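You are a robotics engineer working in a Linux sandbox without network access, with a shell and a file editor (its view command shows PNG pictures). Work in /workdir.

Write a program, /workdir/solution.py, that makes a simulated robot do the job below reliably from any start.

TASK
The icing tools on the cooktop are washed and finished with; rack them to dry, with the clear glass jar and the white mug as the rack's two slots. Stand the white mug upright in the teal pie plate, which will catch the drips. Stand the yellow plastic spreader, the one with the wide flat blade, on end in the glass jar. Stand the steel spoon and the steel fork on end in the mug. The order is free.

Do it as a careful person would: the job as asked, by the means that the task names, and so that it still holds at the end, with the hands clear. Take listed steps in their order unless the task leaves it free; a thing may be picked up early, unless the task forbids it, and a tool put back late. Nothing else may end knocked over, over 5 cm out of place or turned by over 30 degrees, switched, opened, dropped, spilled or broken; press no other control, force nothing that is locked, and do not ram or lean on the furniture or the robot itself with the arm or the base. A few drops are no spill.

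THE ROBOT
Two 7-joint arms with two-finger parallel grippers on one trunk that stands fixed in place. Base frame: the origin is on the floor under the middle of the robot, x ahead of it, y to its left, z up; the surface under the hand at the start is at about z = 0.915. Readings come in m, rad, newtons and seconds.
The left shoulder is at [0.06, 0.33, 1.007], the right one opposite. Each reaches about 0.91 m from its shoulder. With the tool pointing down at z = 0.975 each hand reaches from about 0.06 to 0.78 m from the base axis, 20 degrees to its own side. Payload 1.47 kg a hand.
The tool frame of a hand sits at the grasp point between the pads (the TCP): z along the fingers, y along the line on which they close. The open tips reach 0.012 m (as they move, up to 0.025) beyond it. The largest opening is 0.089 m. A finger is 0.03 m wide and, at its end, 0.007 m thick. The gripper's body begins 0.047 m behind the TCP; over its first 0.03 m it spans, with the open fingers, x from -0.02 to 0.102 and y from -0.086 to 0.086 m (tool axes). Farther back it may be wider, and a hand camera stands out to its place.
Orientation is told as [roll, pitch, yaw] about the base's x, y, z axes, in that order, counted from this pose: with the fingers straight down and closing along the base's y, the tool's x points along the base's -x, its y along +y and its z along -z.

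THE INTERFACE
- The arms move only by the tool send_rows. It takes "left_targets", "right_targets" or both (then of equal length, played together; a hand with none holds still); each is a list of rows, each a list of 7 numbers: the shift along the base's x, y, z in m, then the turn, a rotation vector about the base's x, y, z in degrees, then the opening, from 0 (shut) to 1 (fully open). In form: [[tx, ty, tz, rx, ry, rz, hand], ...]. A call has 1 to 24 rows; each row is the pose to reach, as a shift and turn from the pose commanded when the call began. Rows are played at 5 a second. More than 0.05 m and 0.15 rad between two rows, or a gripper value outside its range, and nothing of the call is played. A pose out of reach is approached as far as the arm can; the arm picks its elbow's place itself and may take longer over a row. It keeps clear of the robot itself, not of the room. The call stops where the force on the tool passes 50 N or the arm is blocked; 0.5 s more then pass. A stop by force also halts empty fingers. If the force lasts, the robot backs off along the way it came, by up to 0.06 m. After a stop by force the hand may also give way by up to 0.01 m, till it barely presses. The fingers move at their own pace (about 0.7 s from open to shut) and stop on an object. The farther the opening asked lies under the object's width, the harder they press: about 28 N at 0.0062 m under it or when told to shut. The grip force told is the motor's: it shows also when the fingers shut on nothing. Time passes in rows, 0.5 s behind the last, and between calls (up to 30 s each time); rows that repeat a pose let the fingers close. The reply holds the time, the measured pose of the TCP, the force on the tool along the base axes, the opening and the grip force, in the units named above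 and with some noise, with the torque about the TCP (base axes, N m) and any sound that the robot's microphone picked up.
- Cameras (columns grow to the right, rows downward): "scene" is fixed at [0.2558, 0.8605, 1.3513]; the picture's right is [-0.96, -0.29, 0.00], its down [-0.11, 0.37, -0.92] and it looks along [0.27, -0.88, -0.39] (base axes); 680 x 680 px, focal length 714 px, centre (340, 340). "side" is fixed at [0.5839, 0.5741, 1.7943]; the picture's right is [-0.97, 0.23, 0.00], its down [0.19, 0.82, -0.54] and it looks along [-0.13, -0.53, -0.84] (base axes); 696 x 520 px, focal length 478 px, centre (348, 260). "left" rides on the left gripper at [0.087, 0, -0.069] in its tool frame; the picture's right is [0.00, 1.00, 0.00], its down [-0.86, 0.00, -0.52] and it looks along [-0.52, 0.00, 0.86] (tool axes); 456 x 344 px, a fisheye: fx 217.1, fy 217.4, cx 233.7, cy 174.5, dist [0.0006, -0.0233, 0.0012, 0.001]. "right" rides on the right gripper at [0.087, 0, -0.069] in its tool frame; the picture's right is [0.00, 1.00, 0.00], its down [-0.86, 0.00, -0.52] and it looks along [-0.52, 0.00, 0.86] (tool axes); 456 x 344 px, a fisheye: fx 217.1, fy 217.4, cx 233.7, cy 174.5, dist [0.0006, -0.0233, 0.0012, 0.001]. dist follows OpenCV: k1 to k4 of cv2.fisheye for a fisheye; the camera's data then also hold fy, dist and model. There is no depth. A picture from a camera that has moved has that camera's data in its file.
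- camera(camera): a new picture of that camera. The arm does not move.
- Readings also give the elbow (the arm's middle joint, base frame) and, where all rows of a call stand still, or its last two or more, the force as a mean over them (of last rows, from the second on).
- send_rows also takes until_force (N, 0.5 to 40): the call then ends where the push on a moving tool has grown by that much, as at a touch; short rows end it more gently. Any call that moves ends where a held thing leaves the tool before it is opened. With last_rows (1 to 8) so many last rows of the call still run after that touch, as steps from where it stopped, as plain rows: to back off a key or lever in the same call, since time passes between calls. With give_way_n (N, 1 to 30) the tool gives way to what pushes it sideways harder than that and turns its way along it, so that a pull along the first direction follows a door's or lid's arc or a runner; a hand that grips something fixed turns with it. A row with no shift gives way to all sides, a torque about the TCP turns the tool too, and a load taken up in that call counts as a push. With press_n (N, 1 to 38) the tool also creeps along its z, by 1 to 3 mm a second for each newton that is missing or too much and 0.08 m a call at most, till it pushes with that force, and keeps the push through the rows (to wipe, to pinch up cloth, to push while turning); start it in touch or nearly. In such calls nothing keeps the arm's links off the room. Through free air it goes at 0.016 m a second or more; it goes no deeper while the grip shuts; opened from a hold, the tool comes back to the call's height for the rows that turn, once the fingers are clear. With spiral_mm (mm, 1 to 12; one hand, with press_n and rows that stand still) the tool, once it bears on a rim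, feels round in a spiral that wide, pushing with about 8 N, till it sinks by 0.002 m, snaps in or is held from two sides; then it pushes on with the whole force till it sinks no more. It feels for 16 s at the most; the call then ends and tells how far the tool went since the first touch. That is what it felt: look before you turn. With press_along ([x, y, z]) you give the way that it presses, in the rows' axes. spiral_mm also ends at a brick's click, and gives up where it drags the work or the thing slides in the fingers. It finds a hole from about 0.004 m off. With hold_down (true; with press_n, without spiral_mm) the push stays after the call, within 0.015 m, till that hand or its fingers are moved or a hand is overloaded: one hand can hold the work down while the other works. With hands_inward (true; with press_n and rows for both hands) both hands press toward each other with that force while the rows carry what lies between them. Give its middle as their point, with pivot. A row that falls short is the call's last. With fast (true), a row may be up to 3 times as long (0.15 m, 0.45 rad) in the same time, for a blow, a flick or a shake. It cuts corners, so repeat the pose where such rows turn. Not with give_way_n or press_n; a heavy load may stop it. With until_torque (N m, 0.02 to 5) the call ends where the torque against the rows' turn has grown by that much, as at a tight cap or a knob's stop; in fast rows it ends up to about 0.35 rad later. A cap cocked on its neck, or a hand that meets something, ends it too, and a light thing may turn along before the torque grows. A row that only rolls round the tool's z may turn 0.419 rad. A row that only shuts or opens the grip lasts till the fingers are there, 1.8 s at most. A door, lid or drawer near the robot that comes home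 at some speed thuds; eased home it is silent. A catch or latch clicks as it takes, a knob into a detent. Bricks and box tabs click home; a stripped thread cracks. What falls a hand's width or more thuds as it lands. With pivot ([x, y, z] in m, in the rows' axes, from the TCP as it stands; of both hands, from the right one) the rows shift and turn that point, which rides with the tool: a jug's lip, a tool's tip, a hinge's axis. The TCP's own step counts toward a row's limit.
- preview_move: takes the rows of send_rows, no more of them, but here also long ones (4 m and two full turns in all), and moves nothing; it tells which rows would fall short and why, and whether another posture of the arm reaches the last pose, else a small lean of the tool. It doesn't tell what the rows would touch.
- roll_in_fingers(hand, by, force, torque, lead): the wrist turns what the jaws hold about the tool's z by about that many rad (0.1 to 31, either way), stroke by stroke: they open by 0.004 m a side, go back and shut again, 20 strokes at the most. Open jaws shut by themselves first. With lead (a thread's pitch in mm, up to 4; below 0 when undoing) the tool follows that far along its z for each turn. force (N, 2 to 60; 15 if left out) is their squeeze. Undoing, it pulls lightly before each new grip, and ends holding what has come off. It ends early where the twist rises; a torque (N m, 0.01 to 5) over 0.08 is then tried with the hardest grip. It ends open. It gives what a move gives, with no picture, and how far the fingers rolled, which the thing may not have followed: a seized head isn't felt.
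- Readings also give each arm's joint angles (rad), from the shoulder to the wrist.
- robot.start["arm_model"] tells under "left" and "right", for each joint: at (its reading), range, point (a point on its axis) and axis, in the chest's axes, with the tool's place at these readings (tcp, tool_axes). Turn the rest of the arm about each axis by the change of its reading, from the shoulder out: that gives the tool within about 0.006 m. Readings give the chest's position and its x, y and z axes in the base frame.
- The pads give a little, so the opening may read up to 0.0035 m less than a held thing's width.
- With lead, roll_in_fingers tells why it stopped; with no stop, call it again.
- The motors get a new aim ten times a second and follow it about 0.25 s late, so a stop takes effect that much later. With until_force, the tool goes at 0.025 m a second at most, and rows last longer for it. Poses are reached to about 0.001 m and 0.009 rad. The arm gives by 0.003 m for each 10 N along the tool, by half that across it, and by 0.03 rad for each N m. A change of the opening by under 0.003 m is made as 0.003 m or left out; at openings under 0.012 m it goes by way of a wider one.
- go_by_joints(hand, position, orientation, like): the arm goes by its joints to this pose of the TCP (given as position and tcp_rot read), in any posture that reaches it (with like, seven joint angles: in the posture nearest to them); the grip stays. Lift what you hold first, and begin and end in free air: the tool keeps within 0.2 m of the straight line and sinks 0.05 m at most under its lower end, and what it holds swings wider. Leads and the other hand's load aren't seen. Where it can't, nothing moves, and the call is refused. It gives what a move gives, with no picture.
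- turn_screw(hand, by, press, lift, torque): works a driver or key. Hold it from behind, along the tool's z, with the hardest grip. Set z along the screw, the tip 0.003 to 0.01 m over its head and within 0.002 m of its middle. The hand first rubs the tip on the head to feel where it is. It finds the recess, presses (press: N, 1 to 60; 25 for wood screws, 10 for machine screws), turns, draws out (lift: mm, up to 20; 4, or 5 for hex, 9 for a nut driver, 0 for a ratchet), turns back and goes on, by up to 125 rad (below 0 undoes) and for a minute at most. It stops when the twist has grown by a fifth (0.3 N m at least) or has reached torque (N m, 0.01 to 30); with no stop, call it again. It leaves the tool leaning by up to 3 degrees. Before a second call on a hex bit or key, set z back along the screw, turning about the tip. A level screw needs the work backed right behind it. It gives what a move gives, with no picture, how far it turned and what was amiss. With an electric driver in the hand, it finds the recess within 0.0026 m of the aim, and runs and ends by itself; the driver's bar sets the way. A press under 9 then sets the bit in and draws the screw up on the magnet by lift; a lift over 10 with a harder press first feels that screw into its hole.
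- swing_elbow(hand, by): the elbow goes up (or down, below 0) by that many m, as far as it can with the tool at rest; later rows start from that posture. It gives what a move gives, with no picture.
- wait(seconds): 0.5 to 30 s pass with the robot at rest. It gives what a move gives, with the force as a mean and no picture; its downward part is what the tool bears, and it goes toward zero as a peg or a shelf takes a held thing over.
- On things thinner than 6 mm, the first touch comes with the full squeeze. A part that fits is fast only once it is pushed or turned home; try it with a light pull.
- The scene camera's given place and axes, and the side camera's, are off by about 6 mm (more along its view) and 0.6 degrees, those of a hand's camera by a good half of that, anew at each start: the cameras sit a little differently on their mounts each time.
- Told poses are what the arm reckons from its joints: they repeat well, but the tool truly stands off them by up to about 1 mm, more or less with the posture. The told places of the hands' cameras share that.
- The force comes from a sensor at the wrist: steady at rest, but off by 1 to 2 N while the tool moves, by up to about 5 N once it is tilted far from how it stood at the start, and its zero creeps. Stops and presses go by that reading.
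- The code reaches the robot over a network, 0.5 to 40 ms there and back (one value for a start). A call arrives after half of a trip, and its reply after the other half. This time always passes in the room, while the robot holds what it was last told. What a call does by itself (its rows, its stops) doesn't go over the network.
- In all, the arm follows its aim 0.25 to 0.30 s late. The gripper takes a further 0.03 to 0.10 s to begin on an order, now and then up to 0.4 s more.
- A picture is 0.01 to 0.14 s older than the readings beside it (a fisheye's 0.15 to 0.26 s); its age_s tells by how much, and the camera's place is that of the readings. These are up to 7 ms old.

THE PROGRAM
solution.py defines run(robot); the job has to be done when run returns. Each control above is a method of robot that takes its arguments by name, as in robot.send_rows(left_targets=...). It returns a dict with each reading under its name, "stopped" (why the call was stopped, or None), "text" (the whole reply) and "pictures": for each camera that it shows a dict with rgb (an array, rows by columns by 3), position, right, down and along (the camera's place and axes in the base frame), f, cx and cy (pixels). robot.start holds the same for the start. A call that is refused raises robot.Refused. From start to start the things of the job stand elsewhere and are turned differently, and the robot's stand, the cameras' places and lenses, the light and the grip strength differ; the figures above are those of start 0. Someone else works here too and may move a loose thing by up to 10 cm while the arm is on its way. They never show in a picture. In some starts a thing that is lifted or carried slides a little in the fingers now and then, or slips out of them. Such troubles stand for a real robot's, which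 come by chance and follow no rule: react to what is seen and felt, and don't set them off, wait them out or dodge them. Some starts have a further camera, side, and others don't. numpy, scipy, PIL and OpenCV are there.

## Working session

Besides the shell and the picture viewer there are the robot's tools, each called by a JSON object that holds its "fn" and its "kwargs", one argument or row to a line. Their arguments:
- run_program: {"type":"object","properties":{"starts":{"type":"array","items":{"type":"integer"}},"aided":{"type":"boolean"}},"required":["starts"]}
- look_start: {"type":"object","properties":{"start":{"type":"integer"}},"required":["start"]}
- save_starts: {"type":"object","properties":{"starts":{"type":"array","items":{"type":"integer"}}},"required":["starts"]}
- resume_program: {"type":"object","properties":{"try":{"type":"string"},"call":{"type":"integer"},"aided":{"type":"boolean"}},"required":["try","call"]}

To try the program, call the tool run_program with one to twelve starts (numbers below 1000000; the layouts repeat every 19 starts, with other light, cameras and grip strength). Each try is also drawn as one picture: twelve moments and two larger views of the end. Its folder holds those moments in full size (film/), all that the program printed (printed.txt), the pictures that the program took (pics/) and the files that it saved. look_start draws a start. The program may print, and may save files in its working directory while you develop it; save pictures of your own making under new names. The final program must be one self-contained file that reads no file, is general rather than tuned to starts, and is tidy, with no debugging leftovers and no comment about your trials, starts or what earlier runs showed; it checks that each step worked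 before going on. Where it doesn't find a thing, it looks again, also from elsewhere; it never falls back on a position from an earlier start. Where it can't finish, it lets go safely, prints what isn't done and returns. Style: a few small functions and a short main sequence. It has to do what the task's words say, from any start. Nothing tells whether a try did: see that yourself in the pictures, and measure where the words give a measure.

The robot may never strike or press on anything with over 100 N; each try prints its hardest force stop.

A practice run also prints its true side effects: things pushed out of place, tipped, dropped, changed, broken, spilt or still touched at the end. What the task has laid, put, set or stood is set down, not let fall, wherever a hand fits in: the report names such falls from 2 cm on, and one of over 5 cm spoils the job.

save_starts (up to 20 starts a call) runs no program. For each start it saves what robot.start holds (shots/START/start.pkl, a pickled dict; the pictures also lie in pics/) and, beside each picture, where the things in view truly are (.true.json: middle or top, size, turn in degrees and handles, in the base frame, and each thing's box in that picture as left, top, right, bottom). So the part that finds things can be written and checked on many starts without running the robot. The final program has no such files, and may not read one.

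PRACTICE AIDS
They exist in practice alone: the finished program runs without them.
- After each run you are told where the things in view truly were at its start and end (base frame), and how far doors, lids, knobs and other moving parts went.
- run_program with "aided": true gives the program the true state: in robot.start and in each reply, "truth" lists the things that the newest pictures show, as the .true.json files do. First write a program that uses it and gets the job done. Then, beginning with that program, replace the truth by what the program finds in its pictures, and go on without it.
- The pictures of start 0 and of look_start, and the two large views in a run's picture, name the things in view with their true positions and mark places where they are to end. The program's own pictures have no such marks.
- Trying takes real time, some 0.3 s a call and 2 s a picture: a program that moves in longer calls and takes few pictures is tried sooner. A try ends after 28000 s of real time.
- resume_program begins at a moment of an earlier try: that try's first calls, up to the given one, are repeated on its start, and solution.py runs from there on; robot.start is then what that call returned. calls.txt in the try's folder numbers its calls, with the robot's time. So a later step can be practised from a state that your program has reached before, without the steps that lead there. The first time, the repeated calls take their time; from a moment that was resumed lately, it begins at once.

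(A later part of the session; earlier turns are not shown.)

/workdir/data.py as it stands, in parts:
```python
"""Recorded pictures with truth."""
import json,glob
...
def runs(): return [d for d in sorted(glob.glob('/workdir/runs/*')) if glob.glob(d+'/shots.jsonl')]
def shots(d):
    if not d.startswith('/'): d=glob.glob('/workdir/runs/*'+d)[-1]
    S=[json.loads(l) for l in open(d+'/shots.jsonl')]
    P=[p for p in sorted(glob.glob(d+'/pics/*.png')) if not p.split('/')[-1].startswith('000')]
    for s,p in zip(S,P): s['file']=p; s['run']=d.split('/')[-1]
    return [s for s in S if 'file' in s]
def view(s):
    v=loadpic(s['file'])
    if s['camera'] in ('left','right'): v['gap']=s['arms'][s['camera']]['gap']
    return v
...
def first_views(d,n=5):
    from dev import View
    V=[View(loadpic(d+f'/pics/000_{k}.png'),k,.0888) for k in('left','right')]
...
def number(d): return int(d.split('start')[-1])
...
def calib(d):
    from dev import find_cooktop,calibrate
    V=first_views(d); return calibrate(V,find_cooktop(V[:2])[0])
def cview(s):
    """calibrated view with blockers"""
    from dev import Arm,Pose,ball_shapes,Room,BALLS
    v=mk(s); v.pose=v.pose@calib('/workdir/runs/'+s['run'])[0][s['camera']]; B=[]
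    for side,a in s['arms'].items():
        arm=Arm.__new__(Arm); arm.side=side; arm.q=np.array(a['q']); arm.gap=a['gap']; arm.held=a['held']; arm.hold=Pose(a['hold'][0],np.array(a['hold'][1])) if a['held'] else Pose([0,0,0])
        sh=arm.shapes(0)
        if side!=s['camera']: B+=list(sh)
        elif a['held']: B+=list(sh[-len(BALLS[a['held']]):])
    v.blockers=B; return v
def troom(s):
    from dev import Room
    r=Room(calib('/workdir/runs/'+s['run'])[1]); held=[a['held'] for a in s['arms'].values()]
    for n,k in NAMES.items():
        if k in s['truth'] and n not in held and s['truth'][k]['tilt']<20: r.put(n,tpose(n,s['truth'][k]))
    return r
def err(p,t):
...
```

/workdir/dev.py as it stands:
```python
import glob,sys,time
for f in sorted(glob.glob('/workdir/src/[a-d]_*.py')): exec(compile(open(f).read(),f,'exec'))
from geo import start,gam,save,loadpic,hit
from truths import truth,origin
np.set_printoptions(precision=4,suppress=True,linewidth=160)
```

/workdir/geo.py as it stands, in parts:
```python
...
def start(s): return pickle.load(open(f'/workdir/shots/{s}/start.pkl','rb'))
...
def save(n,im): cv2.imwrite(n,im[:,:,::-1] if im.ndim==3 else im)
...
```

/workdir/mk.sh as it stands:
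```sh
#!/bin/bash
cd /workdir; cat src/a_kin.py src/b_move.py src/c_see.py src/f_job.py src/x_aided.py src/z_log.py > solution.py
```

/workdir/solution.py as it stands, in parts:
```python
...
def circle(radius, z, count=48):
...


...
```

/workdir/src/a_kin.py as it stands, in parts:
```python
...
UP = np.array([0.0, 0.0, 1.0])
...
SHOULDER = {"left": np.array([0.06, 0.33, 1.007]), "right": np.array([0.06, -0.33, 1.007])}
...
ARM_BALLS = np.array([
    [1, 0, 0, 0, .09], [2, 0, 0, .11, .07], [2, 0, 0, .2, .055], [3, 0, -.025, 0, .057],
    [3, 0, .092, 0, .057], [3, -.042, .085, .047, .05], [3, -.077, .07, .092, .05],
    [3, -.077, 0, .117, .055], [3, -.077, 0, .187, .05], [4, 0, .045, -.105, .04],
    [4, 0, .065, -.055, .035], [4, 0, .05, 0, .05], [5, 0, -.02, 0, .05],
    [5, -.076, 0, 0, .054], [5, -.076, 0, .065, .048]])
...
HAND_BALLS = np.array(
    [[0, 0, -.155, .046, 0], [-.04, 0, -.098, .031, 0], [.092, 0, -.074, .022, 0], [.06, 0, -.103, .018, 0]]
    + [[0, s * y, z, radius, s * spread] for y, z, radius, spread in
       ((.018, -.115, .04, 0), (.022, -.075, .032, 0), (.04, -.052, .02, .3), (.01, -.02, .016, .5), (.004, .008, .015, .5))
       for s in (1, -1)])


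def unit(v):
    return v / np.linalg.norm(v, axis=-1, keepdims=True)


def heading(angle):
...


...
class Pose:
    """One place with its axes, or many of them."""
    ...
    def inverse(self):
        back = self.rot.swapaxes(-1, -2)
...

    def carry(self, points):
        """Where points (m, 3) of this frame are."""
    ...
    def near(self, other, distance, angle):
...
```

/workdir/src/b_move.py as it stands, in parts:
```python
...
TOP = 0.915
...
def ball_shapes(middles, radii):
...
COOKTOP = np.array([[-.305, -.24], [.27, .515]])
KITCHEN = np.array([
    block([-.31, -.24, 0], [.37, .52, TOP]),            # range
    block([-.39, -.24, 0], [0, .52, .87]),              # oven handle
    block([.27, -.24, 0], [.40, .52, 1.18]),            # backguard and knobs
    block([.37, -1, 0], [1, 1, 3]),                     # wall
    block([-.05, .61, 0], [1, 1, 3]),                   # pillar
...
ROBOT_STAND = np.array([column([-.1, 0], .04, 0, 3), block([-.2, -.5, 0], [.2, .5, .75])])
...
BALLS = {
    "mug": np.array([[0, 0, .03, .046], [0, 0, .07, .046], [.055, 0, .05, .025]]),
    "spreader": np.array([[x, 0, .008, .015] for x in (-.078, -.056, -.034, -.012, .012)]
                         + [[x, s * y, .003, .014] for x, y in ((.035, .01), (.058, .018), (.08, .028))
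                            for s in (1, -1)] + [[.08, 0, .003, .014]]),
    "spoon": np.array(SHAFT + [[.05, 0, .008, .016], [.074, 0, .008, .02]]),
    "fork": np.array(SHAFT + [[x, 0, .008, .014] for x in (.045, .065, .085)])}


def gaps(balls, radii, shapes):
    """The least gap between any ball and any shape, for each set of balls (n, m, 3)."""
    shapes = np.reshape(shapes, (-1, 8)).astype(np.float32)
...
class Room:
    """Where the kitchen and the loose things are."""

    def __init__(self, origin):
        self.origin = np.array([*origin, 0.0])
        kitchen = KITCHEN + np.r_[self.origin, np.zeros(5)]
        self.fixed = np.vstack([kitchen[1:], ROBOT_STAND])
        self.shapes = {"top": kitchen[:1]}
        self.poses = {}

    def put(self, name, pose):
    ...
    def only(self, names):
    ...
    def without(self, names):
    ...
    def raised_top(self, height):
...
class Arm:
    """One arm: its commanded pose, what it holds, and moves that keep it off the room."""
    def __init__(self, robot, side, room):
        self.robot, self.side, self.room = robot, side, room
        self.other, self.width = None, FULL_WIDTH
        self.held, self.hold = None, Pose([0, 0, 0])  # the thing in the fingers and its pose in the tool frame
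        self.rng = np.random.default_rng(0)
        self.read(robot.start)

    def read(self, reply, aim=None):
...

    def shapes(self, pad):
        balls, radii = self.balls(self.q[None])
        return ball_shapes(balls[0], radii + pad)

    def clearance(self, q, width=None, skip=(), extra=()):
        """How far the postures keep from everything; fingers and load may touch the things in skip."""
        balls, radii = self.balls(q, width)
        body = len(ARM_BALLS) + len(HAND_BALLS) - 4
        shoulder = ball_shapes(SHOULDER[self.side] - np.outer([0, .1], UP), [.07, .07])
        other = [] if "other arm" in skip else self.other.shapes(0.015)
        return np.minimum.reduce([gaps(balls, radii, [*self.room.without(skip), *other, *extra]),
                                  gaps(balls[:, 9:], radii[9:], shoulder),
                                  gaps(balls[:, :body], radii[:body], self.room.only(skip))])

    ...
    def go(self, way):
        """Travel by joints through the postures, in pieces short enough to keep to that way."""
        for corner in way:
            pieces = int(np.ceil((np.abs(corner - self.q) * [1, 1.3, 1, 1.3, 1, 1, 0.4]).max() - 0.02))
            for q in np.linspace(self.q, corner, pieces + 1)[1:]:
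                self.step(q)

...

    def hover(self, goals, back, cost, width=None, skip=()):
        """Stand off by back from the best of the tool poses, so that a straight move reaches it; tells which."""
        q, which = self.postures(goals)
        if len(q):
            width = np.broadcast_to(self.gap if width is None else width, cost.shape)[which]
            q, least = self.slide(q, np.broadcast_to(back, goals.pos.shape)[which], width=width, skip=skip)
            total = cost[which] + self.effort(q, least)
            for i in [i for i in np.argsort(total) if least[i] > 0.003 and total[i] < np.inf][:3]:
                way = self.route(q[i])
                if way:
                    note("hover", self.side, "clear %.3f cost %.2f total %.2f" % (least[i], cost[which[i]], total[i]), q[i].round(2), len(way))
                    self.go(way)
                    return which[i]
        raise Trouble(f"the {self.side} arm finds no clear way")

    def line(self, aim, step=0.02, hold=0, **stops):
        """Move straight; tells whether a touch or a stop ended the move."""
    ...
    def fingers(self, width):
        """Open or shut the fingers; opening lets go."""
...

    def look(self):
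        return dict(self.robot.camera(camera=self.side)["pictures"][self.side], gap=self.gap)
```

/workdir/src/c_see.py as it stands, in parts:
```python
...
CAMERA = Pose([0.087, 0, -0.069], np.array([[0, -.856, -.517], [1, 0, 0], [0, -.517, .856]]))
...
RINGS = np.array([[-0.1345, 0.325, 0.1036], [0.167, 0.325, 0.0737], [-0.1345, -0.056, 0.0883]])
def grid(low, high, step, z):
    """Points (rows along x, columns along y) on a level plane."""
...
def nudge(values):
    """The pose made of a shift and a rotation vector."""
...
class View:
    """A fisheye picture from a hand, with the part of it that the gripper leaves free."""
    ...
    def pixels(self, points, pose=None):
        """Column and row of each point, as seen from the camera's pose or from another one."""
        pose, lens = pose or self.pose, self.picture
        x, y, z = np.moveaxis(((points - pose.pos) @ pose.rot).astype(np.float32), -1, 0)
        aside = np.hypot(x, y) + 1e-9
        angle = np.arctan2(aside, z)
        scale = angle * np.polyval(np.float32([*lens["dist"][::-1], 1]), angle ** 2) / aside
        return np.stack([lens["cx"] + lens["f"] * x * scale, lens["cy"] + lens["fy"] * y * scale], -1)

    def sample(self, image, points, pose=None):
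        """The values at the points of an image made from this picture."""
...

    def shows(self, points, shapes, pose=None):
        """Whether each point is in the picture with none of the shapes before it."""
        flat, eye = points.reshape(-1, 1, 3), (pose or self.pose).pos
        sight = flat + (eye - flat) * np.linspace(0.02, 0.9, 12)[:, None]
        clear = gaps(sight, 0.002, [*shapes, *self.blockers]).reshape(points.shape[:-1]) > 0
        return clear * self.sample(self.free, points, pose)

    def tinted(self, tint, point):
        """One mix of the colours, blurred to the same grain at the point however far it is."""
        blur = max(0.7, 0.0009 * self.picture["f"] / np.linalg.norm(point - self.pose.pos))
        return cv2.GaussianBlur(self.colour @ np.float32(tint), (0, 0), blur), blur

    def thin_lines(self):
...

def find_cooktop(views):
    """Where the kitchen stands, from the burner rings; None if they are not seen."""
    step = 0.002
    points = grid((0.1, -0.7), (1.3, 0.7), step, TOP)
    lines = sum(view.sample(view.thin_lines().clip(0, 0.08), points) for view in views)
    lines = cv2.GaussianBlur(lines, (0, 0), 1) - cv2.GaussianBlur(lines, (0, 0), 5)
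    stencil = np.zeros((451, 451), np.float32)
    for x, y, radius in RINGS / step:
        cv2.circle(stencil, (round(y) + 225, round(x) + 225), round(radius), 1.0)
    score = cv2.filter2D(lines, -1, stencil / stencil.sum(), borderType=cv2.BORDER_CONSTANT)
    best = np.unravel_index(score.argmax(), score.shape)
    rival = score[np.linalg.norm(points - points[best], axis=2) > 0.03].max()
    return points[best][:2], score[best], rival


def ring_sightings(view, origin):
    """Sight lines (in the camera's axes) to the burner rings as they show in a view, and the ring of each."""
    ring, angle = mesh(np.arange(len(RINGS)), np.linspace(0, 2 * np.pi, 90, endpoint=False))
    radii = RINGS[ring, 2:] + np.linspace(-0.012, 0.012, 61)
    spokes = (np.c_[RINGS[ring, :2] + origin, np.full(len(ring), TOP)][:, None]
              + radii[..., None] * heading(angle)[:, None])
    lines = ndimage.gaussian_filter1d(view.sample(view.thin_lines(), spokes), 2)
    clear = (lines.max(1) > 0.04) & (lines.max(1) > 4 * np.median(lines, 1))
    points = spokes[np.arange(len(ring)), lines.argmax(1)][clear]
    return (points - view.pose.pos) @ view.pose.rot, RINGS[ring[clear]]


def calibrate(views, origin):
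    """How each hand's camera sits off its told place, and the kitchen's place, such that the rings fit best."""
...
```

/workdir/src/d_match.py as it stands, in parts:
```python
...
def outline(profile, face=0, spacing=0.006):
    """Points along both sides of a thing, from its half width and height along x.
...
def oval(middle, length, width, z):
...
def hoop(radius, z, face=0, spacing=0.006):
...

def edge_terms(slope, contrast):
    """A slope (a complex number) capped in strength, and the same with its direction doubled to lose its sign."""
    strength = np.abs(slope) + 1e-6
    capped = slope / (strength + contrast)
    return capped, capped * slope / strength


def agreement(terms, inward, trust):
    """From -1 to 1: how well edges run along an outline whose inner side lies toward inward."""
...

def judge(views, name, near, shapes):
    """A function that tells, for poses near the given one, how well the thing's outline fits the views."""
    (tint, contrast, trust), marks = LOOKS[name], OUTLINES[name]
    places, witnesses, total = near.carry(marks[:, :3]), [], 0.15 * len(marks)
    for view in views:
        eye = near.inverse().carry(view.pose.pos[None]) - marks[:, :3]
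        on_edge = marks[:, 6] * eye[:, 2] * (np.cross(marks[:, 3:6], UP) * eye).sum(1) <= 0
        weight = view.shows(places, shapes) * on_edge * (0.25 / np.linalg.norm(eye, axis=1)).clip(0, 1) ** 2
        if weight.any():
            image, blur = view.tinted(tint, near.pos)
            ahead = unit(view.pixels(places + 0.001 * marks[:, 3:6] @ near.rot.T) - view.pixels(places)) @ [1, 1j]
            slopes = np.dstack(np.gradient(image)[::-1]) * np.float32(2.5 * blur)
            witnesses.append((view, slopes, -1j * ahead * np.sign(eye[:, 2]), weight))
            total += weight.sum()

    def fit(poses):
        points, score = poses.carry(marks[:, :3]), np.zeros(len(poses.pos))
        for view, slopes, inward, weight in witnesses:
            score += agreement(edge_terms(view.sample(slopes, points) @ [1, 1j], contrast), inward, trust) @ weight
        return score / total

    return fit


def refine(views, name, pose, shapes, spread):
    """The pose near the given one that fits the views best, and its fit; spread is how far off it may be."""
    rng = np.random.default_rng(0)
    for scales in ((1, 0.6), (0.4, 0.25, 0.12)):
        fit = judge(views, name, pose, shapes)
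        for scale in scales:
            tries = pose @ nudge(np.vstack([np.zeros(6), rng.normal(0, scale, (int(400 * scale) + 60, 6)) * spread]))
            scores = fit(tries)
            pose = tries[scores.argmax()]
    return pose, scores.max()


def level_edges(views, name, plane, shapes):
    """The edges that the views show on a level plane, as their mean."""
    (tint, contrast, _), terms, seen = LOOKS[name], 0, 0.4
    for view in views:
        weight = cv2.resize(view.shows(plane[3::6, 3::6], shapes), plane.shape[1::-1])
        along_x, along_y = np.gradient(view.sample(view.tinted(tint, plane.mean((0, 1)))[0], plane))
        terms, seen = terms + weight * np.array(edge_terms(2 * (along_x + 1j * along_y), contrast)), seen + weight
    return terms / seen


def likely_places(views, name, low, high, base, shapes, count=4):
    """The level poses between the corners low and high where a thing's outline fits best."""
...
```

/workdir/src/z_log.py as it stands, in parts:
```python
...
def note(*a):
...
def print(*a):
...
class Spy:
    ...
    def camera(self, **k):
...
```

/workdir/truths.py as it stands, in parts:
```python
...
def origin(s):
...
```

```bash
cd /workdir && python3 - <<'E'
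s=open('src/d_match.py').read()
a=s.index('GREY ='); b=s.index('def edge_terms(')
s=s[:a]+'''def hollow(marks):
    """The same outline with its darker side in."""
    return marks * [1, 1, 1, -1, -1, -1, -1]


GREY = (.33, .34, .33)
# How each thing shows: the mix of colours that brings it out, the contrast that counts as an edge, how far
# its outline can be trusted to be brighter inside, and the agreement that clutter reaches too.
LOOKS = {"plate": ((-1, 1, 0), .03, .7, .15), "mug": ((1, 0, 0), .08, .6, .25), "spreader": ((.5, .5, -1), .04, .7, .25),
         "fork": (GREY, .06, .5, .35), "spoon": (GREY, .06, .5, .35), "jar": (GREY, .02, .5, .2)}
OUTLINES = {
    "plate": np.vstack([hoop(radius, .029, spacing=.012) for radius in (.09, .0925, .095)]),
    "mug": np.vstack([hoop(.04, .096, 1), hoop(.038, .004, -1), hollow(hoop(.035, .094, -1))]
                     + [outline([[.043, .0065, z], [.062, .0065, z], [.073, .0065, end], [.074, 0, end]], face, .003)
                        for z, end, face in ((.08, .06, 1), (.02, .04, -1))]),
    "spreader": np.vstack([outline([[-.0905, 0, z], [-.0905, .0137, z], [.01, .0137, z]], face)
                           for z, face in ((.016, 1), (0, -1))]
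                          + [outline([[.012, .015, .002], [.08, .041, .003], [.092, .041, .003], [.092, 0, .003]])]),
    "fork": outline([[-.099, 0, .002], [-.095, .006, .002], [-.07, .0062, .002], [-.02, .0041, .009],
                     [.015, .003, .012], [.04, .0123, .006], [.07, .0123, .006], [.0975, .0123, .0185]]),
    "spoon": outline([[-.096, 0, .001], [-.092, .0063, .001], [-.07, .007, .001], [-.02, .0044, .007],
                      [.031, .0034, .015], *oval(.0645, .0303, .02, .015)[2:]]),
    "jar": np.vstack([hoop(.0345, .005, -1), hoop(.03, .009, 1), hollow(hoop(.026, .023, -1)), hollow(hoop(.027, .135))])}


'''+s[b:]
s=s.replace("(tint, contrast, trust), marks = LOOKS[name], OUTLINES[name]","(tint, contrast, trust, clutter), marks = LOOKS[name], OUTLINES[name]")
s=s.replace("places, witnesses, total = near.carry(marks[:, :3]), [], 0.15 * len(marks)","places, witnesses = near.carry(marks[:, :3]), []")
s=s.replace("""            witnesses.append((view, slopes, -1j * ahead * np.sign(eye[:, 2]), weight))
            total += weight.sum()
""","""            witnesses.append((view, slopes, -1j * ahead * np.sign(eye[:, 2]), weight / on_edge.sum()))
""")
s=s.replace("""            score += agreement(edge_terms(view.sample(slopes, points) @ [1, 1j], contrast), inward, trust) @ weight
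        return score / total""","""            terms = edge_terms(view.sample(slopes, points) @ [1, 1j], contrast)
            score += (agreement(terms, inward, trust) - clutter) @ weight
        return score""")
s=s.replace("(tint, contrast, _), terms, seen = LOOKS[name], 0, 0.4","(tint, contrast), terms, seen = LOOKS[name][:2], 0, 0.4")
open('src/d_match.py','w').write(s)
E
cat > t.py <<'E'
from data import *
from dev import *
ims=[]
for d in runs()[5:8]:
    S=[s for s in shots(d) if s['tag']=='hold spreader']
    for s in S[-7:-3]+S[-2:]:
        v=cview(s); im=(v.colour*255).astype(np.uint8).copy(); a=[a for a in s['arms'].values() if a['held']][0]
        P=Pose(a['pos'],np.array(a['rot']))@Pose(a['hold'][0],np.array(a['hold'][1]))
        for p in v.pixels(P.carry(OUTLINES['spreader'][:,:3])): cv2.circle(im,p.round().astype(int),1,(255,0,0),-1)
        for p in v.pixels(troom(s).poses['jar'].carry(OUTLINES['jar'][:,:3])): cv2.circle(im,p.round().astype(int),0,(0,255,0),-1)
        ims.append(cv2.resize(im,None,fx=.7,fy=.7,interpolation=cv2.INTER_AREA))
save('viz/o.jpg',np.vstack([np.hstack(ims[i:i+6]) for i in range(0,18,6)]))
E
python3 t.py; sed -i "s/sh=R.without(.*); T=/sh=R.without(['top',n,'jar','spoon','fork','spreader']+['plate']*(n!='jar')); T=/" t1.py; python3 t1.py
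```

```text
start20 |mug  -1   1   1  0.44/0.00 |pla   3  -3   0  0.44/0.00 |jar   1  -1   0  0.17/0.01 |spr  -1  -1  -0  0.61/0.21 |spo -225  72 159  0.24/0.20 |for  -1  -0   1  0.36/0.18 1.3 0.1
start21 |mug  -1   1   2  0.73/0.00 |pla   4  -3   0  0.35/0.00 |jar  -1  -2   0  0.13/0.00 |spr  -0   2  -1  0.14/0.00 |spo  -3   1   0  0.28/0.18 |for   1  -1   0  0.44/0.17 1.3 0.1
start28 |mug   1   0   1  0.63/0.00 |pla   3  -3   0  0.47/0.00 |jar   0  -1   0  0.55/0.11 |spr   1  -3  -2  0.39/0.05 |spo  -1  -2   1  0.29/0.22 |for  -2   0  -0  0.49/0.20 1.3 0.1
start30 |mug  -1   2  -0  0.69/0.00 |pla   2  -3   0  0.73/0.00 |jar  -0  -1   0  0.62/0.01 |spr   1  -2  -1  0.79/0.24 |spo  -3   1   0  0.39/0.23 |for   1  -2  -1  0.37/0.23 1.2 0.1
start38 |mug   0   1  -0  0.61/0.04 |pla   4  -3   0  0.63/0.00 |jar   1   0   0  0.23/0.16 |spr   0   0  -1  0.56/0.17 |spo   0   2  -0  0.37/0.25 |for   0  -1   0  0.41/0.20 1.3 0.1
start40 |mug  -0  -0   1  0.62/0.00 |pla   2  -1   0  0.61/0.00 |jar   0  -1   0  0.34/0.01 |spr   0  -0  -1  0.38/0.07 |spo  -2   1  -0  0.27/0.08 |for   1  -1   0  0.38/0.14 1.1 0.1
start41 |mug   0   2   2  0.61/0.00 |pla   3  -2   0  0.57/0.00 |jar  -0  -2   0  0.34/0.06 |spr   1   1   1  0.31/0.00 |spo  -1  -1  -2  0.30/0.26 |for  -0   1   0  0.54/0.21 1.2 0.1
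start42 |mug  -1   0   2  0.61/0.00 |pla   1  -0   0  0.53/0.00 |jar -13 -150   0  0.14/0.08 |spr  -2  -0  -0  0.36/0.00 |spo   2   0  -0  0.25/0.18 |for  -3  -3   0  0.31/0.14 1.2 0.1
start43 |mug  -0   0   2  0.64/0.00 |pla   3  -2   0  0.58/0.00 |jar  -0  -1   0  0.29/0.08 |spr   0  -2  -1  0.49/0.10 |spo  -1   0   1  0.39/0.15 |for  -2  -0  -0  0.35/0.30 1.2 0.1
start44 |mug   0  -0  -1  0.38/0.00 |pla   3  -3   0  0.43/0.00 |jar   0  -1   0  0.42/0.11 |spr  -1   0   0  0.49/0.10 |spo  -1  -0  -1  0.26/0.07 |for  -2  -0   0  0.18/0.10 1.2 0.1
start47 |mug   1  -0   1  0.68/0.00 |pla   3  -3   0  0.51/0.01 |jar  -1  -0   0  0.59/0.13 |spr   2  -2  -2  0.47/0.08 |spo  -0  -1   1  0.28/0.22 |for  -0   1  -0  0.51/0.18 1.2 0.1
start49 |mug  -1   0  -1  0.86/0.00 |pla   3  -2   0  0.79/0.00 |jar  -0  -1   0  0.58/0.04 |spr   2  -1  -1  0.54/0.13 |spo  -4  -0  -0  0.35/0.27 |for   5  -2  -1  0.45/0.19 1.2 0.1
```

View /workdir/viz/o.jpg

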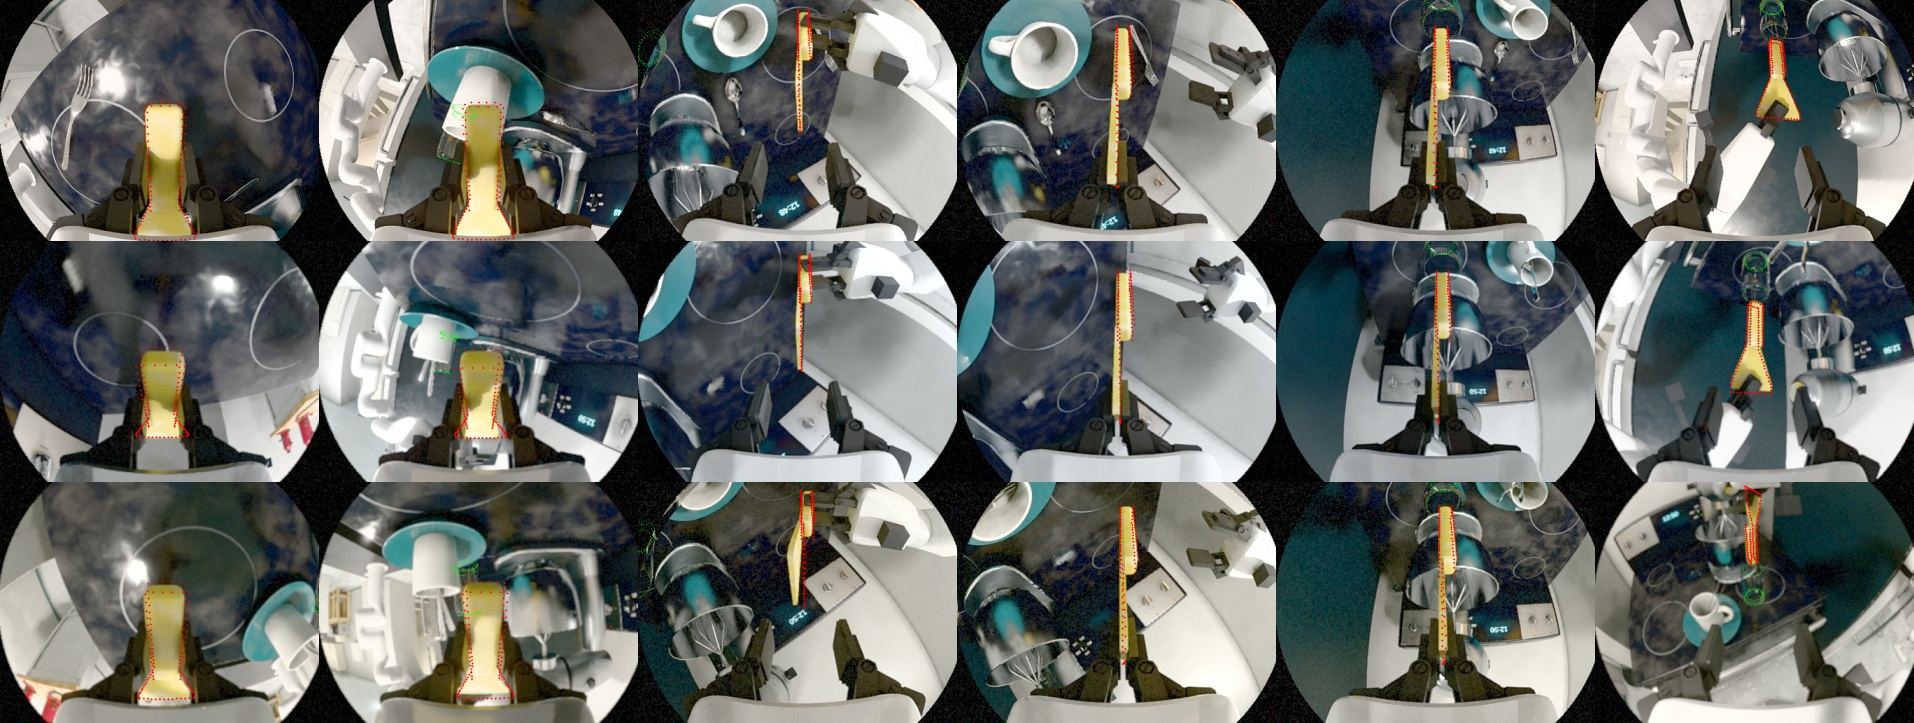

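```bash
cd /workdir && python3 - <<'E'
import re
# ---- b_move
s=open('src/b_move.py').read()
s=s.replace('''    def __init__(self, origin):
        self.origin = np.array([*origin, 0.0])
        kitchen = KITCHEN + np.r_[self.origin, np.zeros(5)]
        self.fixed = np.vstack([kitchen[1:], ROBOT_STAND])
        self.shapes = {"top": kitchen[:1]}
        self.poses = {}
''','''    def __init__(self):
        self.origin, self.fixed, self.shapes, self.poses = None, None, {}, {}

    def set_origin(self, xy):
        self.origin = np.array([*xy, 0.0])
        kitchen = KITCHEN + np.r_[self.origin, np.zeros(5)]
        self.fixed, self.shapes["top"] = np.vstack([kitchen[1:], ROBOT_STAND]), kitchen[:1]
''')
s=s.replace('''        self.rng = np.random.default_rng(0)
        self.read(robot.start)''','''        self.retreat = None  # where a straight approach began
        self.rng = np.random.default_rng(0)
        self.read(robot.start)''')
s=s.replace('''    def shapes(self, pad):
        balls, radii = self.balls(self.q[None])
        return ball_shapes(balls[0], radii + pad)
''','''    def shapes(self, pad=0.0):
        """The arm and then its load, as obstacles."""
        balls, radii = self.balls(self.q[None])
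        return ball_shapes(balls[0], radii + pad)
''')
s=s.replace("body = len(ARM_BALLS) + len(HAND_BALLS) - 4","body = OWN_BALLS - 4")
s=s.replace('''        for corner in way:
            pieces''','''        self.retreat = None
        for corner in way:
            pieces''')
s=s.replace("def hover(self, goals, back, cost, width=None, skip=()):","def hover(self, goals, back, cost, width=None, **how):")
s=s.replace("[which], width=width, skip=skip)","[which], width=width, **how)")
s=s.replace('''                    self.go(way)
                    return which[i]''','''                    self.go(way)
                    self.retreat = self.aim
                    return which[i]''')
s=s[:s.index("\n    def look(self):")]
open('src/b_move.py','w').write(s)
s=open('src/a_kin.py').read()
s=s.replace("       for s in (1, -1)])\n\n\ndef unit","       for s in (1, -1)])\nOWN_BALLS = len(ARM_BALLS) + len(HAND_BALLS)\n\n\ndef unit")
open('src/a_kin.py','w').write(s)
# ---- c_see
s=open('src/c_see.py').read()
s=s.replace("((points - pose.pos) @ pose.rot)","((points - pose.pos[..., None, :]) @ pose.rot)")
a=s.index("    def shows("); b=s.index("    def tinted(")
s=s[:a]+'''    def shows(self, points, shapes, pose=None):
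        """Whether each point is in the picture with none of the shapes before it."""
        return self.unhidden(points, shapes, pose) * self.sample(self.free, points, pose)

    def unhidden(self, points, shapes, pose=None):
        toward = (pose or self.pose).pos[..., None, :] - points
        sight = points[..., None, :] + toward[..., None, :] * np.linspace(0.02, 0.9, 12)[:, None]
        return gaps(sight.reshape(-1, 12, 3), 0.002, [*shapes, *self.blockers]).reshape(toward.shape[:-1]) > 0

'''+s[b:]
s=s.replace('''    return points[best][:2], score[best], rival''','''    return points[best][:2] if score[best] > 1.5 * rival else None''')
open('src/c_see.py','w').write(s)
# ---- d_match
s=open('src/d_match.py').read()
a=s.index("def judge("); b=s.index("def level_edges(")
s=s[:a]+'''def judge(views, name, near, shapes):
    """A function that weighs the evidence for poses of a thing near the given one: under 0 it speaks against."""
    (tint, contrast, trust, clutter), marks = LOOKS[name], OUTLINES[name]
    places, outward = marks[:, :3], np.cross(marks[:, 3:6], UP)
    witnesses = []
    for view in views:
        nearness = min(1, 0.25 / np.linalg.norm(view.pose.pos - near.pos)) ** 2
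        image, blur = view.tinted(tint, near.pos)
        slopes = np.dstack([*np.gradient(image * np.float32(2.5 * blur))[::-1], view.free])
        witnesses.append((view, slopes, nearness * view.unhidden(near.carry(places), shapes)))

    def evidence(poses):
        points, further, total = poses.carry(places), poses.carry(places + 0.001 * marks[:, 3:6]), 0
        for view, slopes, weight in witnesses:
            eye = poses.inverse().carry(view.pose.pos[None]) - places
            on_edge = marks[:, 6] * eye[..., 2] * (outward * eye).sum(-1) <= 0
            ahead = (view.pixels(further) - view.pixels(points)) @ [1, 1j]
            inward = -1j * np.sign(eye[..., 2]) * ahead / (np.abs(ahead) + 1e-6)
            seen = view.sample(slopes, points)
            fit = agreement(edge_terms(seen[..., :2] @ [1, 1j], contrast), inward, trust)
            total = total + ((fit - clutter) * seen[..., 2] * on_edge) @ weight / on_edge.sum(1)
        return total

    return evidence


def refine(evidence, pose, spread, pivot=None):
    """The pose near the given one with the most evidence; spread tells how far off it may be, about the pivot."""
    rng, pivot = np.random.default_rng(0), pivot or pose
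    inner = pivot.inverse() @ pose
    for scale in (1, 0.6, 0.4, 0.25, 0.12):
        tries = pivot @ nudge(np.vstack([np.zeros(6), rng.normal(0, scale, (int(300 * scale) + 50, 6)) * spread]))
        scores = evidence(tries @ inner)
        pivot = tries[scores.argmax()]
    return pivot @ inner, scores.max()


'''+s[b:]
s+='''

def disc(rng, count, least, most):
    return np.sqrt(rng.uniform(least ** 2, most ** 2, (count, 1))) * heading(rng.uniform(0, 2 * np.pi, count))


def ways_to_stand(name, floor, count=12000):
    """Random poses in which a tool may stand in its vessel, given the middle of that one's floor."""
    rng = np.random.default_rng(0)
    if name == "spreader":
        foot, mouth, end = disc(rng, count, 0, 0.018), disc(rng, count, 0, 0.018) + 0.13 * UP, HANDLE_END
    else:
        foot, mouth, end = disc(rng, count, 0, 0.03), disc(rng, count, 0.026, 0.034) + 0.09 * UP, HEAD_END[name]
    x = unit(mouth - foot) * -np.sign(end[0])
    y = unit(np.cross(foot - mouth + disc(rng, count, 0, 0.06), x))
    return Pose(floor + foot, np.stack([x, y, np.cross(x, y)], -1)) @ Pose(-end)
'''
open('src/d_match.py','w').write(s)
s=open('src/b_move.py').read()
s=s.replace('''for x in (.045, .065, .085)])}
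''','''for x in (.045, .065, .085)])}
# The ends that the tools are stood on.
HANDLE_END = np.array([-.09, 0, .008])
HEAD_END = {"spoon": np.array([.094, 0, .014]), "fork": np.array([.0975, 0, .018])}
''')
open('src/b_move.py','w').write(s)
E
cat > src/e_eyes.py <<'E'


# ---------------------------------------------------------------- keeping track of things

RACK = {"mug": "plate", "spreader": "jar", "fork": "mug", "spoon": "mug"}
TWIN = {"fork": "spoon", "spoon": "fork"}
FOUND, MISSING = 0.1, -0.02  # evidence enough to say that a thing is, or is not, at a place
# Corners of where a hand may go to look, and of where it waits, from the bowl's axis.
LOOKOUT = {"left": ([-.4, -.05, 1.11], [.12, .5, 1.3]), "right": ([-.4, -.24, 1.11], [.02, .2, 1.3])}
WAITING = {"left": ([-.38, .36, 1.19], [-.27, .46, 1.24]), "right": ([-.38, -.22, 1.19], [-.27, -.14, 1.24])}


class Lost(Trouble):
    """A thing is not to be found."""


def upright(pose):
    return abs(pose.rot[2, 0]) > 0.6


class Eyes:
    """Looks with the hands' cameras and tells the room where things are."""

    def __init__(self, robot):
        self.robot, self.room = robot, Room()
        self.arms = left, right = [Arm(robot, side, self.room) for side in SHOULDER]
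        left.other, right.other = right, left
        self.mounts = {side: Pose([0, 0, 0]) for side in SHOULDER}
        self.doubtful = set(LOOKS)

    def first_view(self, arm):
        return View(self.robot.start["pictures"][arm.side], arm.side, arm.gap)

    def view(self, arm):
        view = View(self.robot.camera(camera=arm.side)["pictures"][arm.side], arm.side, arm.gap)
        view.pose = view.pose @ self.mounts[arm.side]
        if self.room.origin is not None:
            view.blockers = arm.other.shapes()[:OWN_BALLS]
        return view

    def get_bearings(self):
        """Find the kitchen, correct the cameras by it, and find the things."""
        views = [self.first_view(arm) for arm in self.arms]
        while (origin := find_cooktop(views)) is None:
            if len(views) > 6:
                raise Lost("the cooktop is not to be seen")
            for arm in self.arms:
                arm.line(Pose(arm.aim.pos + 0.02 * UP, Rotation.from_euler("y", -0.25).as_matrix() @ arm.aim.rot))
                views.append(self.view(arm))
        self.room.set_origin(origin)
        tour = self.tour()
        views += [next(tour) for _ in range(5)]
        self.mounts, origin = calibrate(views, origin)
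        self.room.set_origin(origin)
        for view in views:
            view.pose = view.pose @ self.mounts[view.side]
        self.search(list(LOOKS), views[2:], tour)

    def sight(self, arm, tools, points, facing=UP):
        """How well the arm's camera would show each point (m) from each tool pose (n)."""
        cameras = tools @ CAMERA
        toward = cameras.pos[:, None] - points
        shows = self.first_view(arm).shows(points, [*self.room.fixed, *arm.other.shapes()[:OWN_BALLS]], cameras)
        return shows * np.abs(unit(toward) @ facing) * (0.28 / np.linalg.norm(toward, axis=2)).clip(0, 1) ** 2

    def aim_at(self, arm, points, need, box, facing=UP, before=()):
        """Take the hand to where, in the box, its camera shows the points best, away from the views before."""
        count, rng = 300, arm.rng
        places = self.room.origin + rng.uniform(*box[arm.side], (count, 3))
        along = unit(points[rng.choice(len(points), count, p=need / need.sum())] - places - 0.09 * UP)
        right = unit(np.cross(heading(rng.uniform(0, 2 * np.pi, count)), along))
        pitch = Rotation.from_euler("x", -rng.uniform(0, 0.35, (count, 1))).as_matrix()
        tools = Pose(places, np.stack([right, np.cross(along, right), along], -1) @ pitch @ CAMERA.rot.T)
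        sight = self.sight(arm, tools, points, facing)
        cost = -5 * sight @ need / ((sight @ need).max() + 1e-9)
        cost += 30 * (0.25 - np.linalg.norm(places - arm.other.at.pos, axis=1)).clip(0)
        for view in before:
            cost += 20 * (0.13 - np.linalg.norm((tools @ CAMERA).pos - view.pose.pos, axis=1)).clip(0)
        best = np.argsort(cost)[:120]
        return sight[best[arm.hover(tools[best], 0.001 * UP, cost[best], extra=self.room.raised_top(0.14))]]

    def tour(self, near=None):
        """Endless views of the cooktop by the free hands, each of what is least seen, first around the place near."""
        corners = self.room.origin[:2] + COOKTOP
        flat = grid(corners[0] + 0.02, corners[1], 0.055, TOP + 0.01).reshape(-1, 3)
        points = np.vstack([flat, flat[flat[:, 1] < self.room.origin[1] + 0.1] + 0.11 * UP])
        points = points[gaps(points[:, None], 0.02, self.room.fixed) > 0]
        need = np.ones(len(points)) if near is None else np.exp(-np.linalg.norm((points - near)[:, :2], axis=1) / 0.06)
        views = []
        while True:
            on_left = need @ (points[:, 1] > self.room.origin[1] + 0.08) > need.sum() / 2
            arm = self.arms[0 if on_left else 1]
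            arm = arm.other if arm.held else arm
            need = need * (1 - 0.75 * self.aim_at(arm, points, need, LOOKOUT, before=views))
            views.append(self.view(arm))
            yield views[-1]

    def stand_by(self, arm):
        """Take the hand out of the way, to its own side, looking at the rack."""
        low, high = self.room.origin + WAITING[arm.side]
        if (arm.at.pos < low - 0.01).any() or (arm.at.pos > high + 0.01).any():
            points = self.room.origin + grid((-.27, -.1), (-.14, .25), 0.05, 1.0).reshape(-1, 3)
            self.aim_at(arm, points, np.ones(len(points)), WAITING)

    def covers(self, name):
        """The shapes that may hide a thing."""
        loads = [shape for arm in self.arms if arm.held != name for shape in arm.shapes()[OWN_BALLS:]]
        return loads + self.room.without([name, "top", "jar", "plate", "spoon", "fork", *self.doubtful])

    def fit(self, name, views, pose):
        """The level pose near the given one that suits the views best, and the evidence for it."""
        turn = {"plate": 0, "jar": 0, "mug": 0.15}.get(name, 0.03)
        return refine(judge(views, name, pose, self.covers(name)), pose, [0.003, 0.003, 0, 0, 0, turn])

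    def plausible(self, name, views, pose, evidence):
        """Whether a find is not just another thing."""
        others = set(self.room.poses) - {name, "plate" if name != "jar" else name} - self.doubtful
        inside = gaps(pose.carry(OUTLINES[name][:, :3])[:, None], 0.002, self.room.only(others - {"mug"} if name == "plate" else others))
        if (inside < 0).mean() > 0.3:
            return False
        return TWIN.get(name) not in self.doubtful or self.fit(TWIN[name], views, pose)[1] < evidence

    def find(self, name, views, near=None):
        """Find a thing anywhere on the cooktop, or within a hand's length of the place near; tells the evidence."""
        low, high = self.room.origin[:2] + COOKTOP
        if near is not None:
            low, high = np.clip(near[:2] - 0.13, low, high - 0.02), np.clip(near[:2] + 0.13, low + 0.02, high)
        finds = [self.fit(name, views, pose) for pose in likely_places(views, name, low, high, TOP, self.covers(name))]
        for pose, evidence in sorted(finds, key=lambda find: -find[1]):
            if evidence > 0 and self.plausible(name, views, pose, evidence):
                return pose, evidence
        return None, 0

    def search(self, names, views, tour):
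        """Find the things in the views, taking more of them as needed."""
        for _ in range(6):
            for name in names:
                if name in self.doubtful and len(views) > 1:
                    pose, evidence = self.find(name, views)
                    note("find", name, len(views), "%.2f" % evidence)
                    if evidence > 1.5 * FOUND:
                        self.room.put(name, pose)
                        self.doubtful.remove(name)
            if not self.doubtful.intersection(names):
                return
            views.append(next(tour))

    def where(self, name):
        """The pose of a thing, searched for if it is in doubt."""
        if name in self.doubtful:
            last = self.room.poses.get(name)
            self.search([name], [], self.tour(last and last.pos))
            if name in self.doubtful:
                raise Lost(f"the {name} is not to be found")
        return self.room.poses[name]

    def follow(self, name, views):
        """Correct the pose of a thing on the cooktop by the views; tells whether it is where it was."""
        old = self.room.poses[name]
        pose, evidence = self.fit(name, views, old)
        note("follow", name, "%.2f" % evidence)
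        if evidence > FOUND:
            self.room.put(name, pose)
        elif evidence < 0:
            pose, rival = self.find(name, views, old.pos)
            note("rival", name, "%.2f" % rival)
            if rival > FOUND:
                self.room.put(name, pose)
            return rival <= FOUND and evidence > MISSING
        return True

    def check_hold(self, arm, views):
        """See how the held thing has slid in the fingers."""
        pose = arm.at @ arm.hold
        seen = judge(views, arm.held, pose, self.covers(arm.held))
        places = OUTLINES[arm.held][:, :3]

        def likely(poses):
            return seen(poses) - 300 * ((poses.carry(places) - pose.carry(places)) ** 2).sum(2).mean(1)

        found, evidence = refine(likely, pose, [0.004, 0.001, 0.004, 0.01, 0.05, 0.01], arm.at)
        note("hold", arm.held, "%.2f" % evidence, ((arm.at.inverse() @ found).pos - arm.hold.pos).round(3))
        if evidence > FOUND:
            arm.hold = arm.at.inverse() @ found

    def views_of(self, arm, points):
        """A view by the arm, and one by the other arm if that shows the points."""
        other = arm.other
        shown = self.first_view(other).shows(points, self.room.fixed, other.at @ CAMERA).mean()
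        return [self.view(arm)] + ([self.view(other)] if shown > 0.5 else [])

    def confirm(self, name, arm):
        """Look at a thing again, and at what the arm holds; tells whether the thing is still where it was."""
        old = self.room.poses[name]
        points = old.carry(OUTLINES[name][:, :3])
        views = self.views_of(arm, points) if arm.held else [self.view(arm)]
        if arm.held:
            self.check_hold(arm, views)
        if not self.follow(name, views) and self.room.poses[name] is old:
            self.doubtful.add(name)
        return name not in self.doubtful and self.room.poses[name].near(old, 0.012, 0.6 if name == "mug" else 0.2)

    def watch(self, arm):
        """Have the other hand look at the face of the held spreader, and at the jar."""
        held = arm.at @ arm.hold
        points = np.vstack([held.carry(OUTLINES["spreader"][::5, :3]), self.where("jar").carry(OUTLINES["jar"][::9, :3])])
        self.aim_at(arm.other, points, np.ones(len(points)), LOOKOUT, held.rot[:, 2])

    def standing(self, name, views):
        """Whether the views show a tool standing in its vessel, where it is then noted."""
        tries = ways_to_stand(name, self.room.poses[RACK[name]].pos + 0.006 * UP)
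        seen = judge(views, name, tries[0], self.covers(name))
        scores = np.concatenate([seen(tries[part]) for part in np.array_split(np.arange(len(tries.pos)), 12)])
        twin = self.room.poses.get(TWIN.get(name))
        if twin and upright(twin):
            scores[np.linalg.norm(tries.carry(HANDLE_END[None]) - twin.carry(HANDLE_END[None]), axis=2)[:, 0] < 0.008] = -1
        pose, evidence = refine(seen, tries[scores.argmax()], [0.001, 0.002, 0.002, 0.2, 0.02, 0.02])
        note("standing", name, "%.2f" % evidence)
        if evidence > FOUND:
            self.room.put(name, pose)
        return evidence > FOUND
E
python3 - <<'E'
s=open('/workdir/data.py').read()
s=s.replace("calibrate(V,find_cooktop(V[:2])[0])","calibrate(V,find_cooktop(V[:2]))")
s=s.replace("r=Room(calib('/workdir/runs/'+s['run'])[1]);","r=Room(); r.set_origin(calib('/workdir/runs/'+s['run'])[1]);")
s=s.replace("""        if side!=s['camera']: B+=list(sh)
        elif a['held']: B+=list(sh[-len(BALLS[a['held']]):])""","""        if side!=s['camera']: B+=list(sh[:29])""")
s+='''
def eyes_at(s):
    """Eyes in the recorded state, with true poses."""
    from dev import Eyes,Arm,Pose
    e=Eyes.__new__(Eyes); e.room=troom(s); e.doubtful=set(); e.arms=[]
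    for side,a in s['arms'].items():
        arm=Arm.__new__(Arm); arm.side=side; arm.q=np.array(a['q']); arm.gap=a['gap']; arm.held=a['held']; arm.hold=Pose(a['hold'][0],np.array(a['hold'][1])) if a['held'] else Pose([0,0,0])
        arm.at=Pose(a['pos'],np.array(a['rot'])); arm.room=e.room; e.arms.append(arm)
    e.arms[0].other,e.arms[1].other=e.arms[1],e.arms[0]
    return e
'''
open('/workdir/data.py','w').write(s)
s=open('/workdir/dev.py').read()
s=s.replace("[a-d]_","[a-e]_")+"NOTES=[]\ndef note(*a): NOTES.append(' '.join(map(str,a)))\n"
open('/workdir/dev.py','w').write(s)
E
cat > t1.py <<'E'
from data import *
from dev import *
# tracking evidence in single confirm views, at the truth and at shifted places
import collections
rng=np.random.default_rng(1); out=collections.defaultdict(list)
for d in runs():
    for s in shots(d):
        if not s['tag'].startswith('confirm'): continue
        n=s['tag'].split()[1]; e=eyes_at(s)
        if n not in e.room.poses: continue
        V=[cview(s)]; T=e.room.poses[n]; p,ev=e.fit(n,V,T+rng.normal(0,.002,3)*[1,1,0])
        fake=e.fit(n,V,T+rng.uniform(.04,.1)*heading(rng.uniform(0,7)))[1]
        held=s['arms'][s['camera']]['held']
        out[n,held].append((ev,fake,np.hypot(*err(p,T)[:2]),abs(err(p,T)[2]),s['file'][14:].replace('/pics','')))
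for k,L in out.items():
    A=np.array([l[:4] for l in L]); print(k,len(L),'ev',np.percentile(A[:,0],[0,10,50]).round(2),'fake',np.percentile(A[:,1],[10,50,90,100]).round(2),'err',np.percentile(A[A[:,0]>.1,2:],[50,100],axis=0).round(1).T.ravel() if (A[:,0]>.1).any() else '', [l[4] for l in sorted(L)[:2]])
E
time python3 t1.py
```

```text
Traceback (most recent call last):
  File "/workdir/t1.py", line 9, in <module>
    n=s['tag'].split()[1]; e=eyes_at(s)
                             ~~~~~~~^^^
  File "/workdir/data.py", line 58, in eyes_at
    e=Eyes.__new__(Eyes); e.room=troom(s); e.doubtful=set(); e.arms=[]
                                 ~~~~~^^^
  File "/workdir/data.py", line 47, in troom
    r=Room(); r.set_origin(calib('/workdir/runs/'+s['run'])[1]); held=[a['held'] for a in s['arms'].values()]
                           ~~~~~^^^^^^^^^^^^^^^^^^^^^^^^^^^
  File "/workdir/data.py", line 35, in calib
    V=first_views(d); return calibrate(V,find_cooktop(V[:2]))
                             ~~~~~~~~~^^^^^^^^^^^^^^^^^^^^^^^
  File "/workdir/src/c_see.py", line 100, in calibrate
    sightings = [ring_sightings(view, origin) for view in views]
                 ~~~~~~~~~~~~~~^^^^^^^^^^^^^^
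  File "/workdir/src/c_see.py", line 90, in ring_sightings
    spokes = (np.c_[RINGS[ring, :2] + origin, np.full(len(ring), TOP)][:, None]
                    ~~~~~~~~~~~~~~~~^~~~~~~~
TypeError: unsupported operand type(s) for +: 'float' and 'NoneType'

real	0m4.099s
user	0m4.329s
sys	0m0.288s
```

```bash
cd /workdir && cat > t.py <<'E'
from data import *
from dev import *
import dev
src=open('src/c_see.py').read(); f=src[src.index('def find_cooktop'):src.index('def ring_sightings')].replace("points[best][:2] if score[best] > 1.5 * rival else None","points[best][:2],score[best],rival"); exec(f)
def fc2(views):
    step=.002; points=grid((0.1,-0.7),(1.3,0.7),step,TOP); tot=0
    for v in views:
        L=v.sample(v.thin_lines().clip(0,.08),points); L=cv2.GaussianBlur(L,(0,0),1); gx,gy=np.gradient(L)
        tot=tot+cv2.GaussianBlur(np.dstack([gx*gx-gy*gy,2*gx*gy])/(np.hypot(gx,gy)+1e-6)[...,None],(0,0),1.5)
    score=0
    for x,y,r in RINGS:
        for a in np.linspace(0,2*np.pi,int(r*700),endpoint=False):
            score=score+np.roll(tot@np.float32([np.cos(2*a),np.sin(2*a)]),(-round((x+r*np.cos(a))/step),-round((y+r*np.sin(a))/step)),(0,1))
    best=np.unravel_index(score.argmax(),score.shape)
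    return points[best][:2],score[best],score[np.linalg.norm(points-points[best],axis=2)>.03].max()
for s in list(range(20))+runs():
    if isinstance(s,int): st=start(s); V=[View(st['pictures'][k],k,.0888) for k in('left','right')]; o=origin(s)
    else: V=first_views(s,0); o=origin(number(s)); s=number(s)
    a=find_cooktop(V); b=fc2(V); print(s,o,((a[0]-o)*1000).round(),'%.1f'%(a[1]/a[2]),((b[0]-o)*1000).round(),'%.1f'%(b[1]/b[2]))
E
time python3 t.py | paste - -
```

```text
0 [ 0.665 -0.1  ] [-3.  2.] 5.3 [1. 6.] 2.9	1 [ 0.715 -0.1  ] [-3. -2.] 3.7 [-5. -2.] 2.8
2 [ 0.765 -0.05 ] [-3. -6.] 2.7 [-1. -8.] 2.2	3 [ 0.565 -0.15 ] [-3.  0.] 4.9 [-3. -4.] 4.2
4 [ 0.765 -0.15 ] [-1. -2.] 3.4 [-5. -2.] 2.1	5 [ 0.665 -0.15 ] [-3. -4.] 4.2 [-1. -2.] 3.0
6 [ 0.715 -0.1  ] [-3. -4.] 4.5 [-3.  2.] 2.5	7 [ 0.665 -0.15 ] [-3.  2.] 3.5 [-3.  0.] 3.5
8 [ 0.665 -0.15 ] [-7.  0.] 3.8 [-5.  2.] 3.3	9 [ 0.665 -0.15 ] [-1. -2.] 4.2 [-3. -4.] 3.6
10 [ 0.665 -0.15 ] [-5. -2.] 4.4 [-7.  0.] 2.7	11 [ 0.815 -0.1  ] [5. 0.] 2.4 [ 1. -2.] 1.9
12 [ 0.665 -0.15 ] [-3.  2.] 5.5 [-5.  2.] 3.6	13 [ 0.665 -0.15 ] [-3. -2.] 5.8 [ 1. -2.] 2.9
14 [ 0.715 -0.15 ] [-7.  2.] 4.5 [-7.  6.] 2.8	15 [ 0.665 -0.1  ] [-3.  6.] 5.6 [-5.  0.] 3.6
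16 [ 0.665 -0.15 ] [-1.  0.] 5.9 [-3.  2.] 2.8	17 [ 0.615 -0.15 ] [-3. -2.] 5.7 [-1.  0.] 3.2
18 [ 0.715 -0.2  ] [-1. -2.] 5.9 [-3.  0.] 3.1	19 [ 0.665 -0.1  ] [-5.  0.] 3.7 [-3.  2.] 3.2
20 [ 0.715 -0.1  ] [1. 2.] 2.3 [-3.  0.] 2.6	21 [ 0.765 -0.05 ] [-3. -2.] 3.6 [-5. -4.] 2.5
28 [ 0.665 -0.15 ] [-1. -4.] 3.4 [-5. -2.] 3.0	30 [ 0.815 -0.1  ] [-13.   0.] 1.1 [-9. -4.] 2.0
38 [ 0.665 -0.1  ] [-5. -2.] 4.7 [-5.  0.] 3.2	40 [ 0.765 -0.05 ] [1. 0.] 3.3 [-1. -4.] 3.0
41 [ 0.565 -0.15 ] [-1. -2.] 5.5 [ 3. -6.] 3.2	42 [ 0.765 -0.15 ] [-5.  2.] 5.0 [-5.  8.] 2.3
43 [ 0.665 -0.15 ] [-9.  4.] 4.9 [-7.  6.] 3.1	44 [ 0.715 -0.1  ] [-1.  0.] 4.4 [-1.  4.] 2.2
47 [ 0.665 -0.15 ] [-5.  0.] 5.1 [-5.  2.] 3.0	49 [ 0.815 -0.1  ] [-7. -8.] 3.8 [-3. -8.] 2.7
real	0m6.129s
user	0m5.847s
sys	0m0.575s
```

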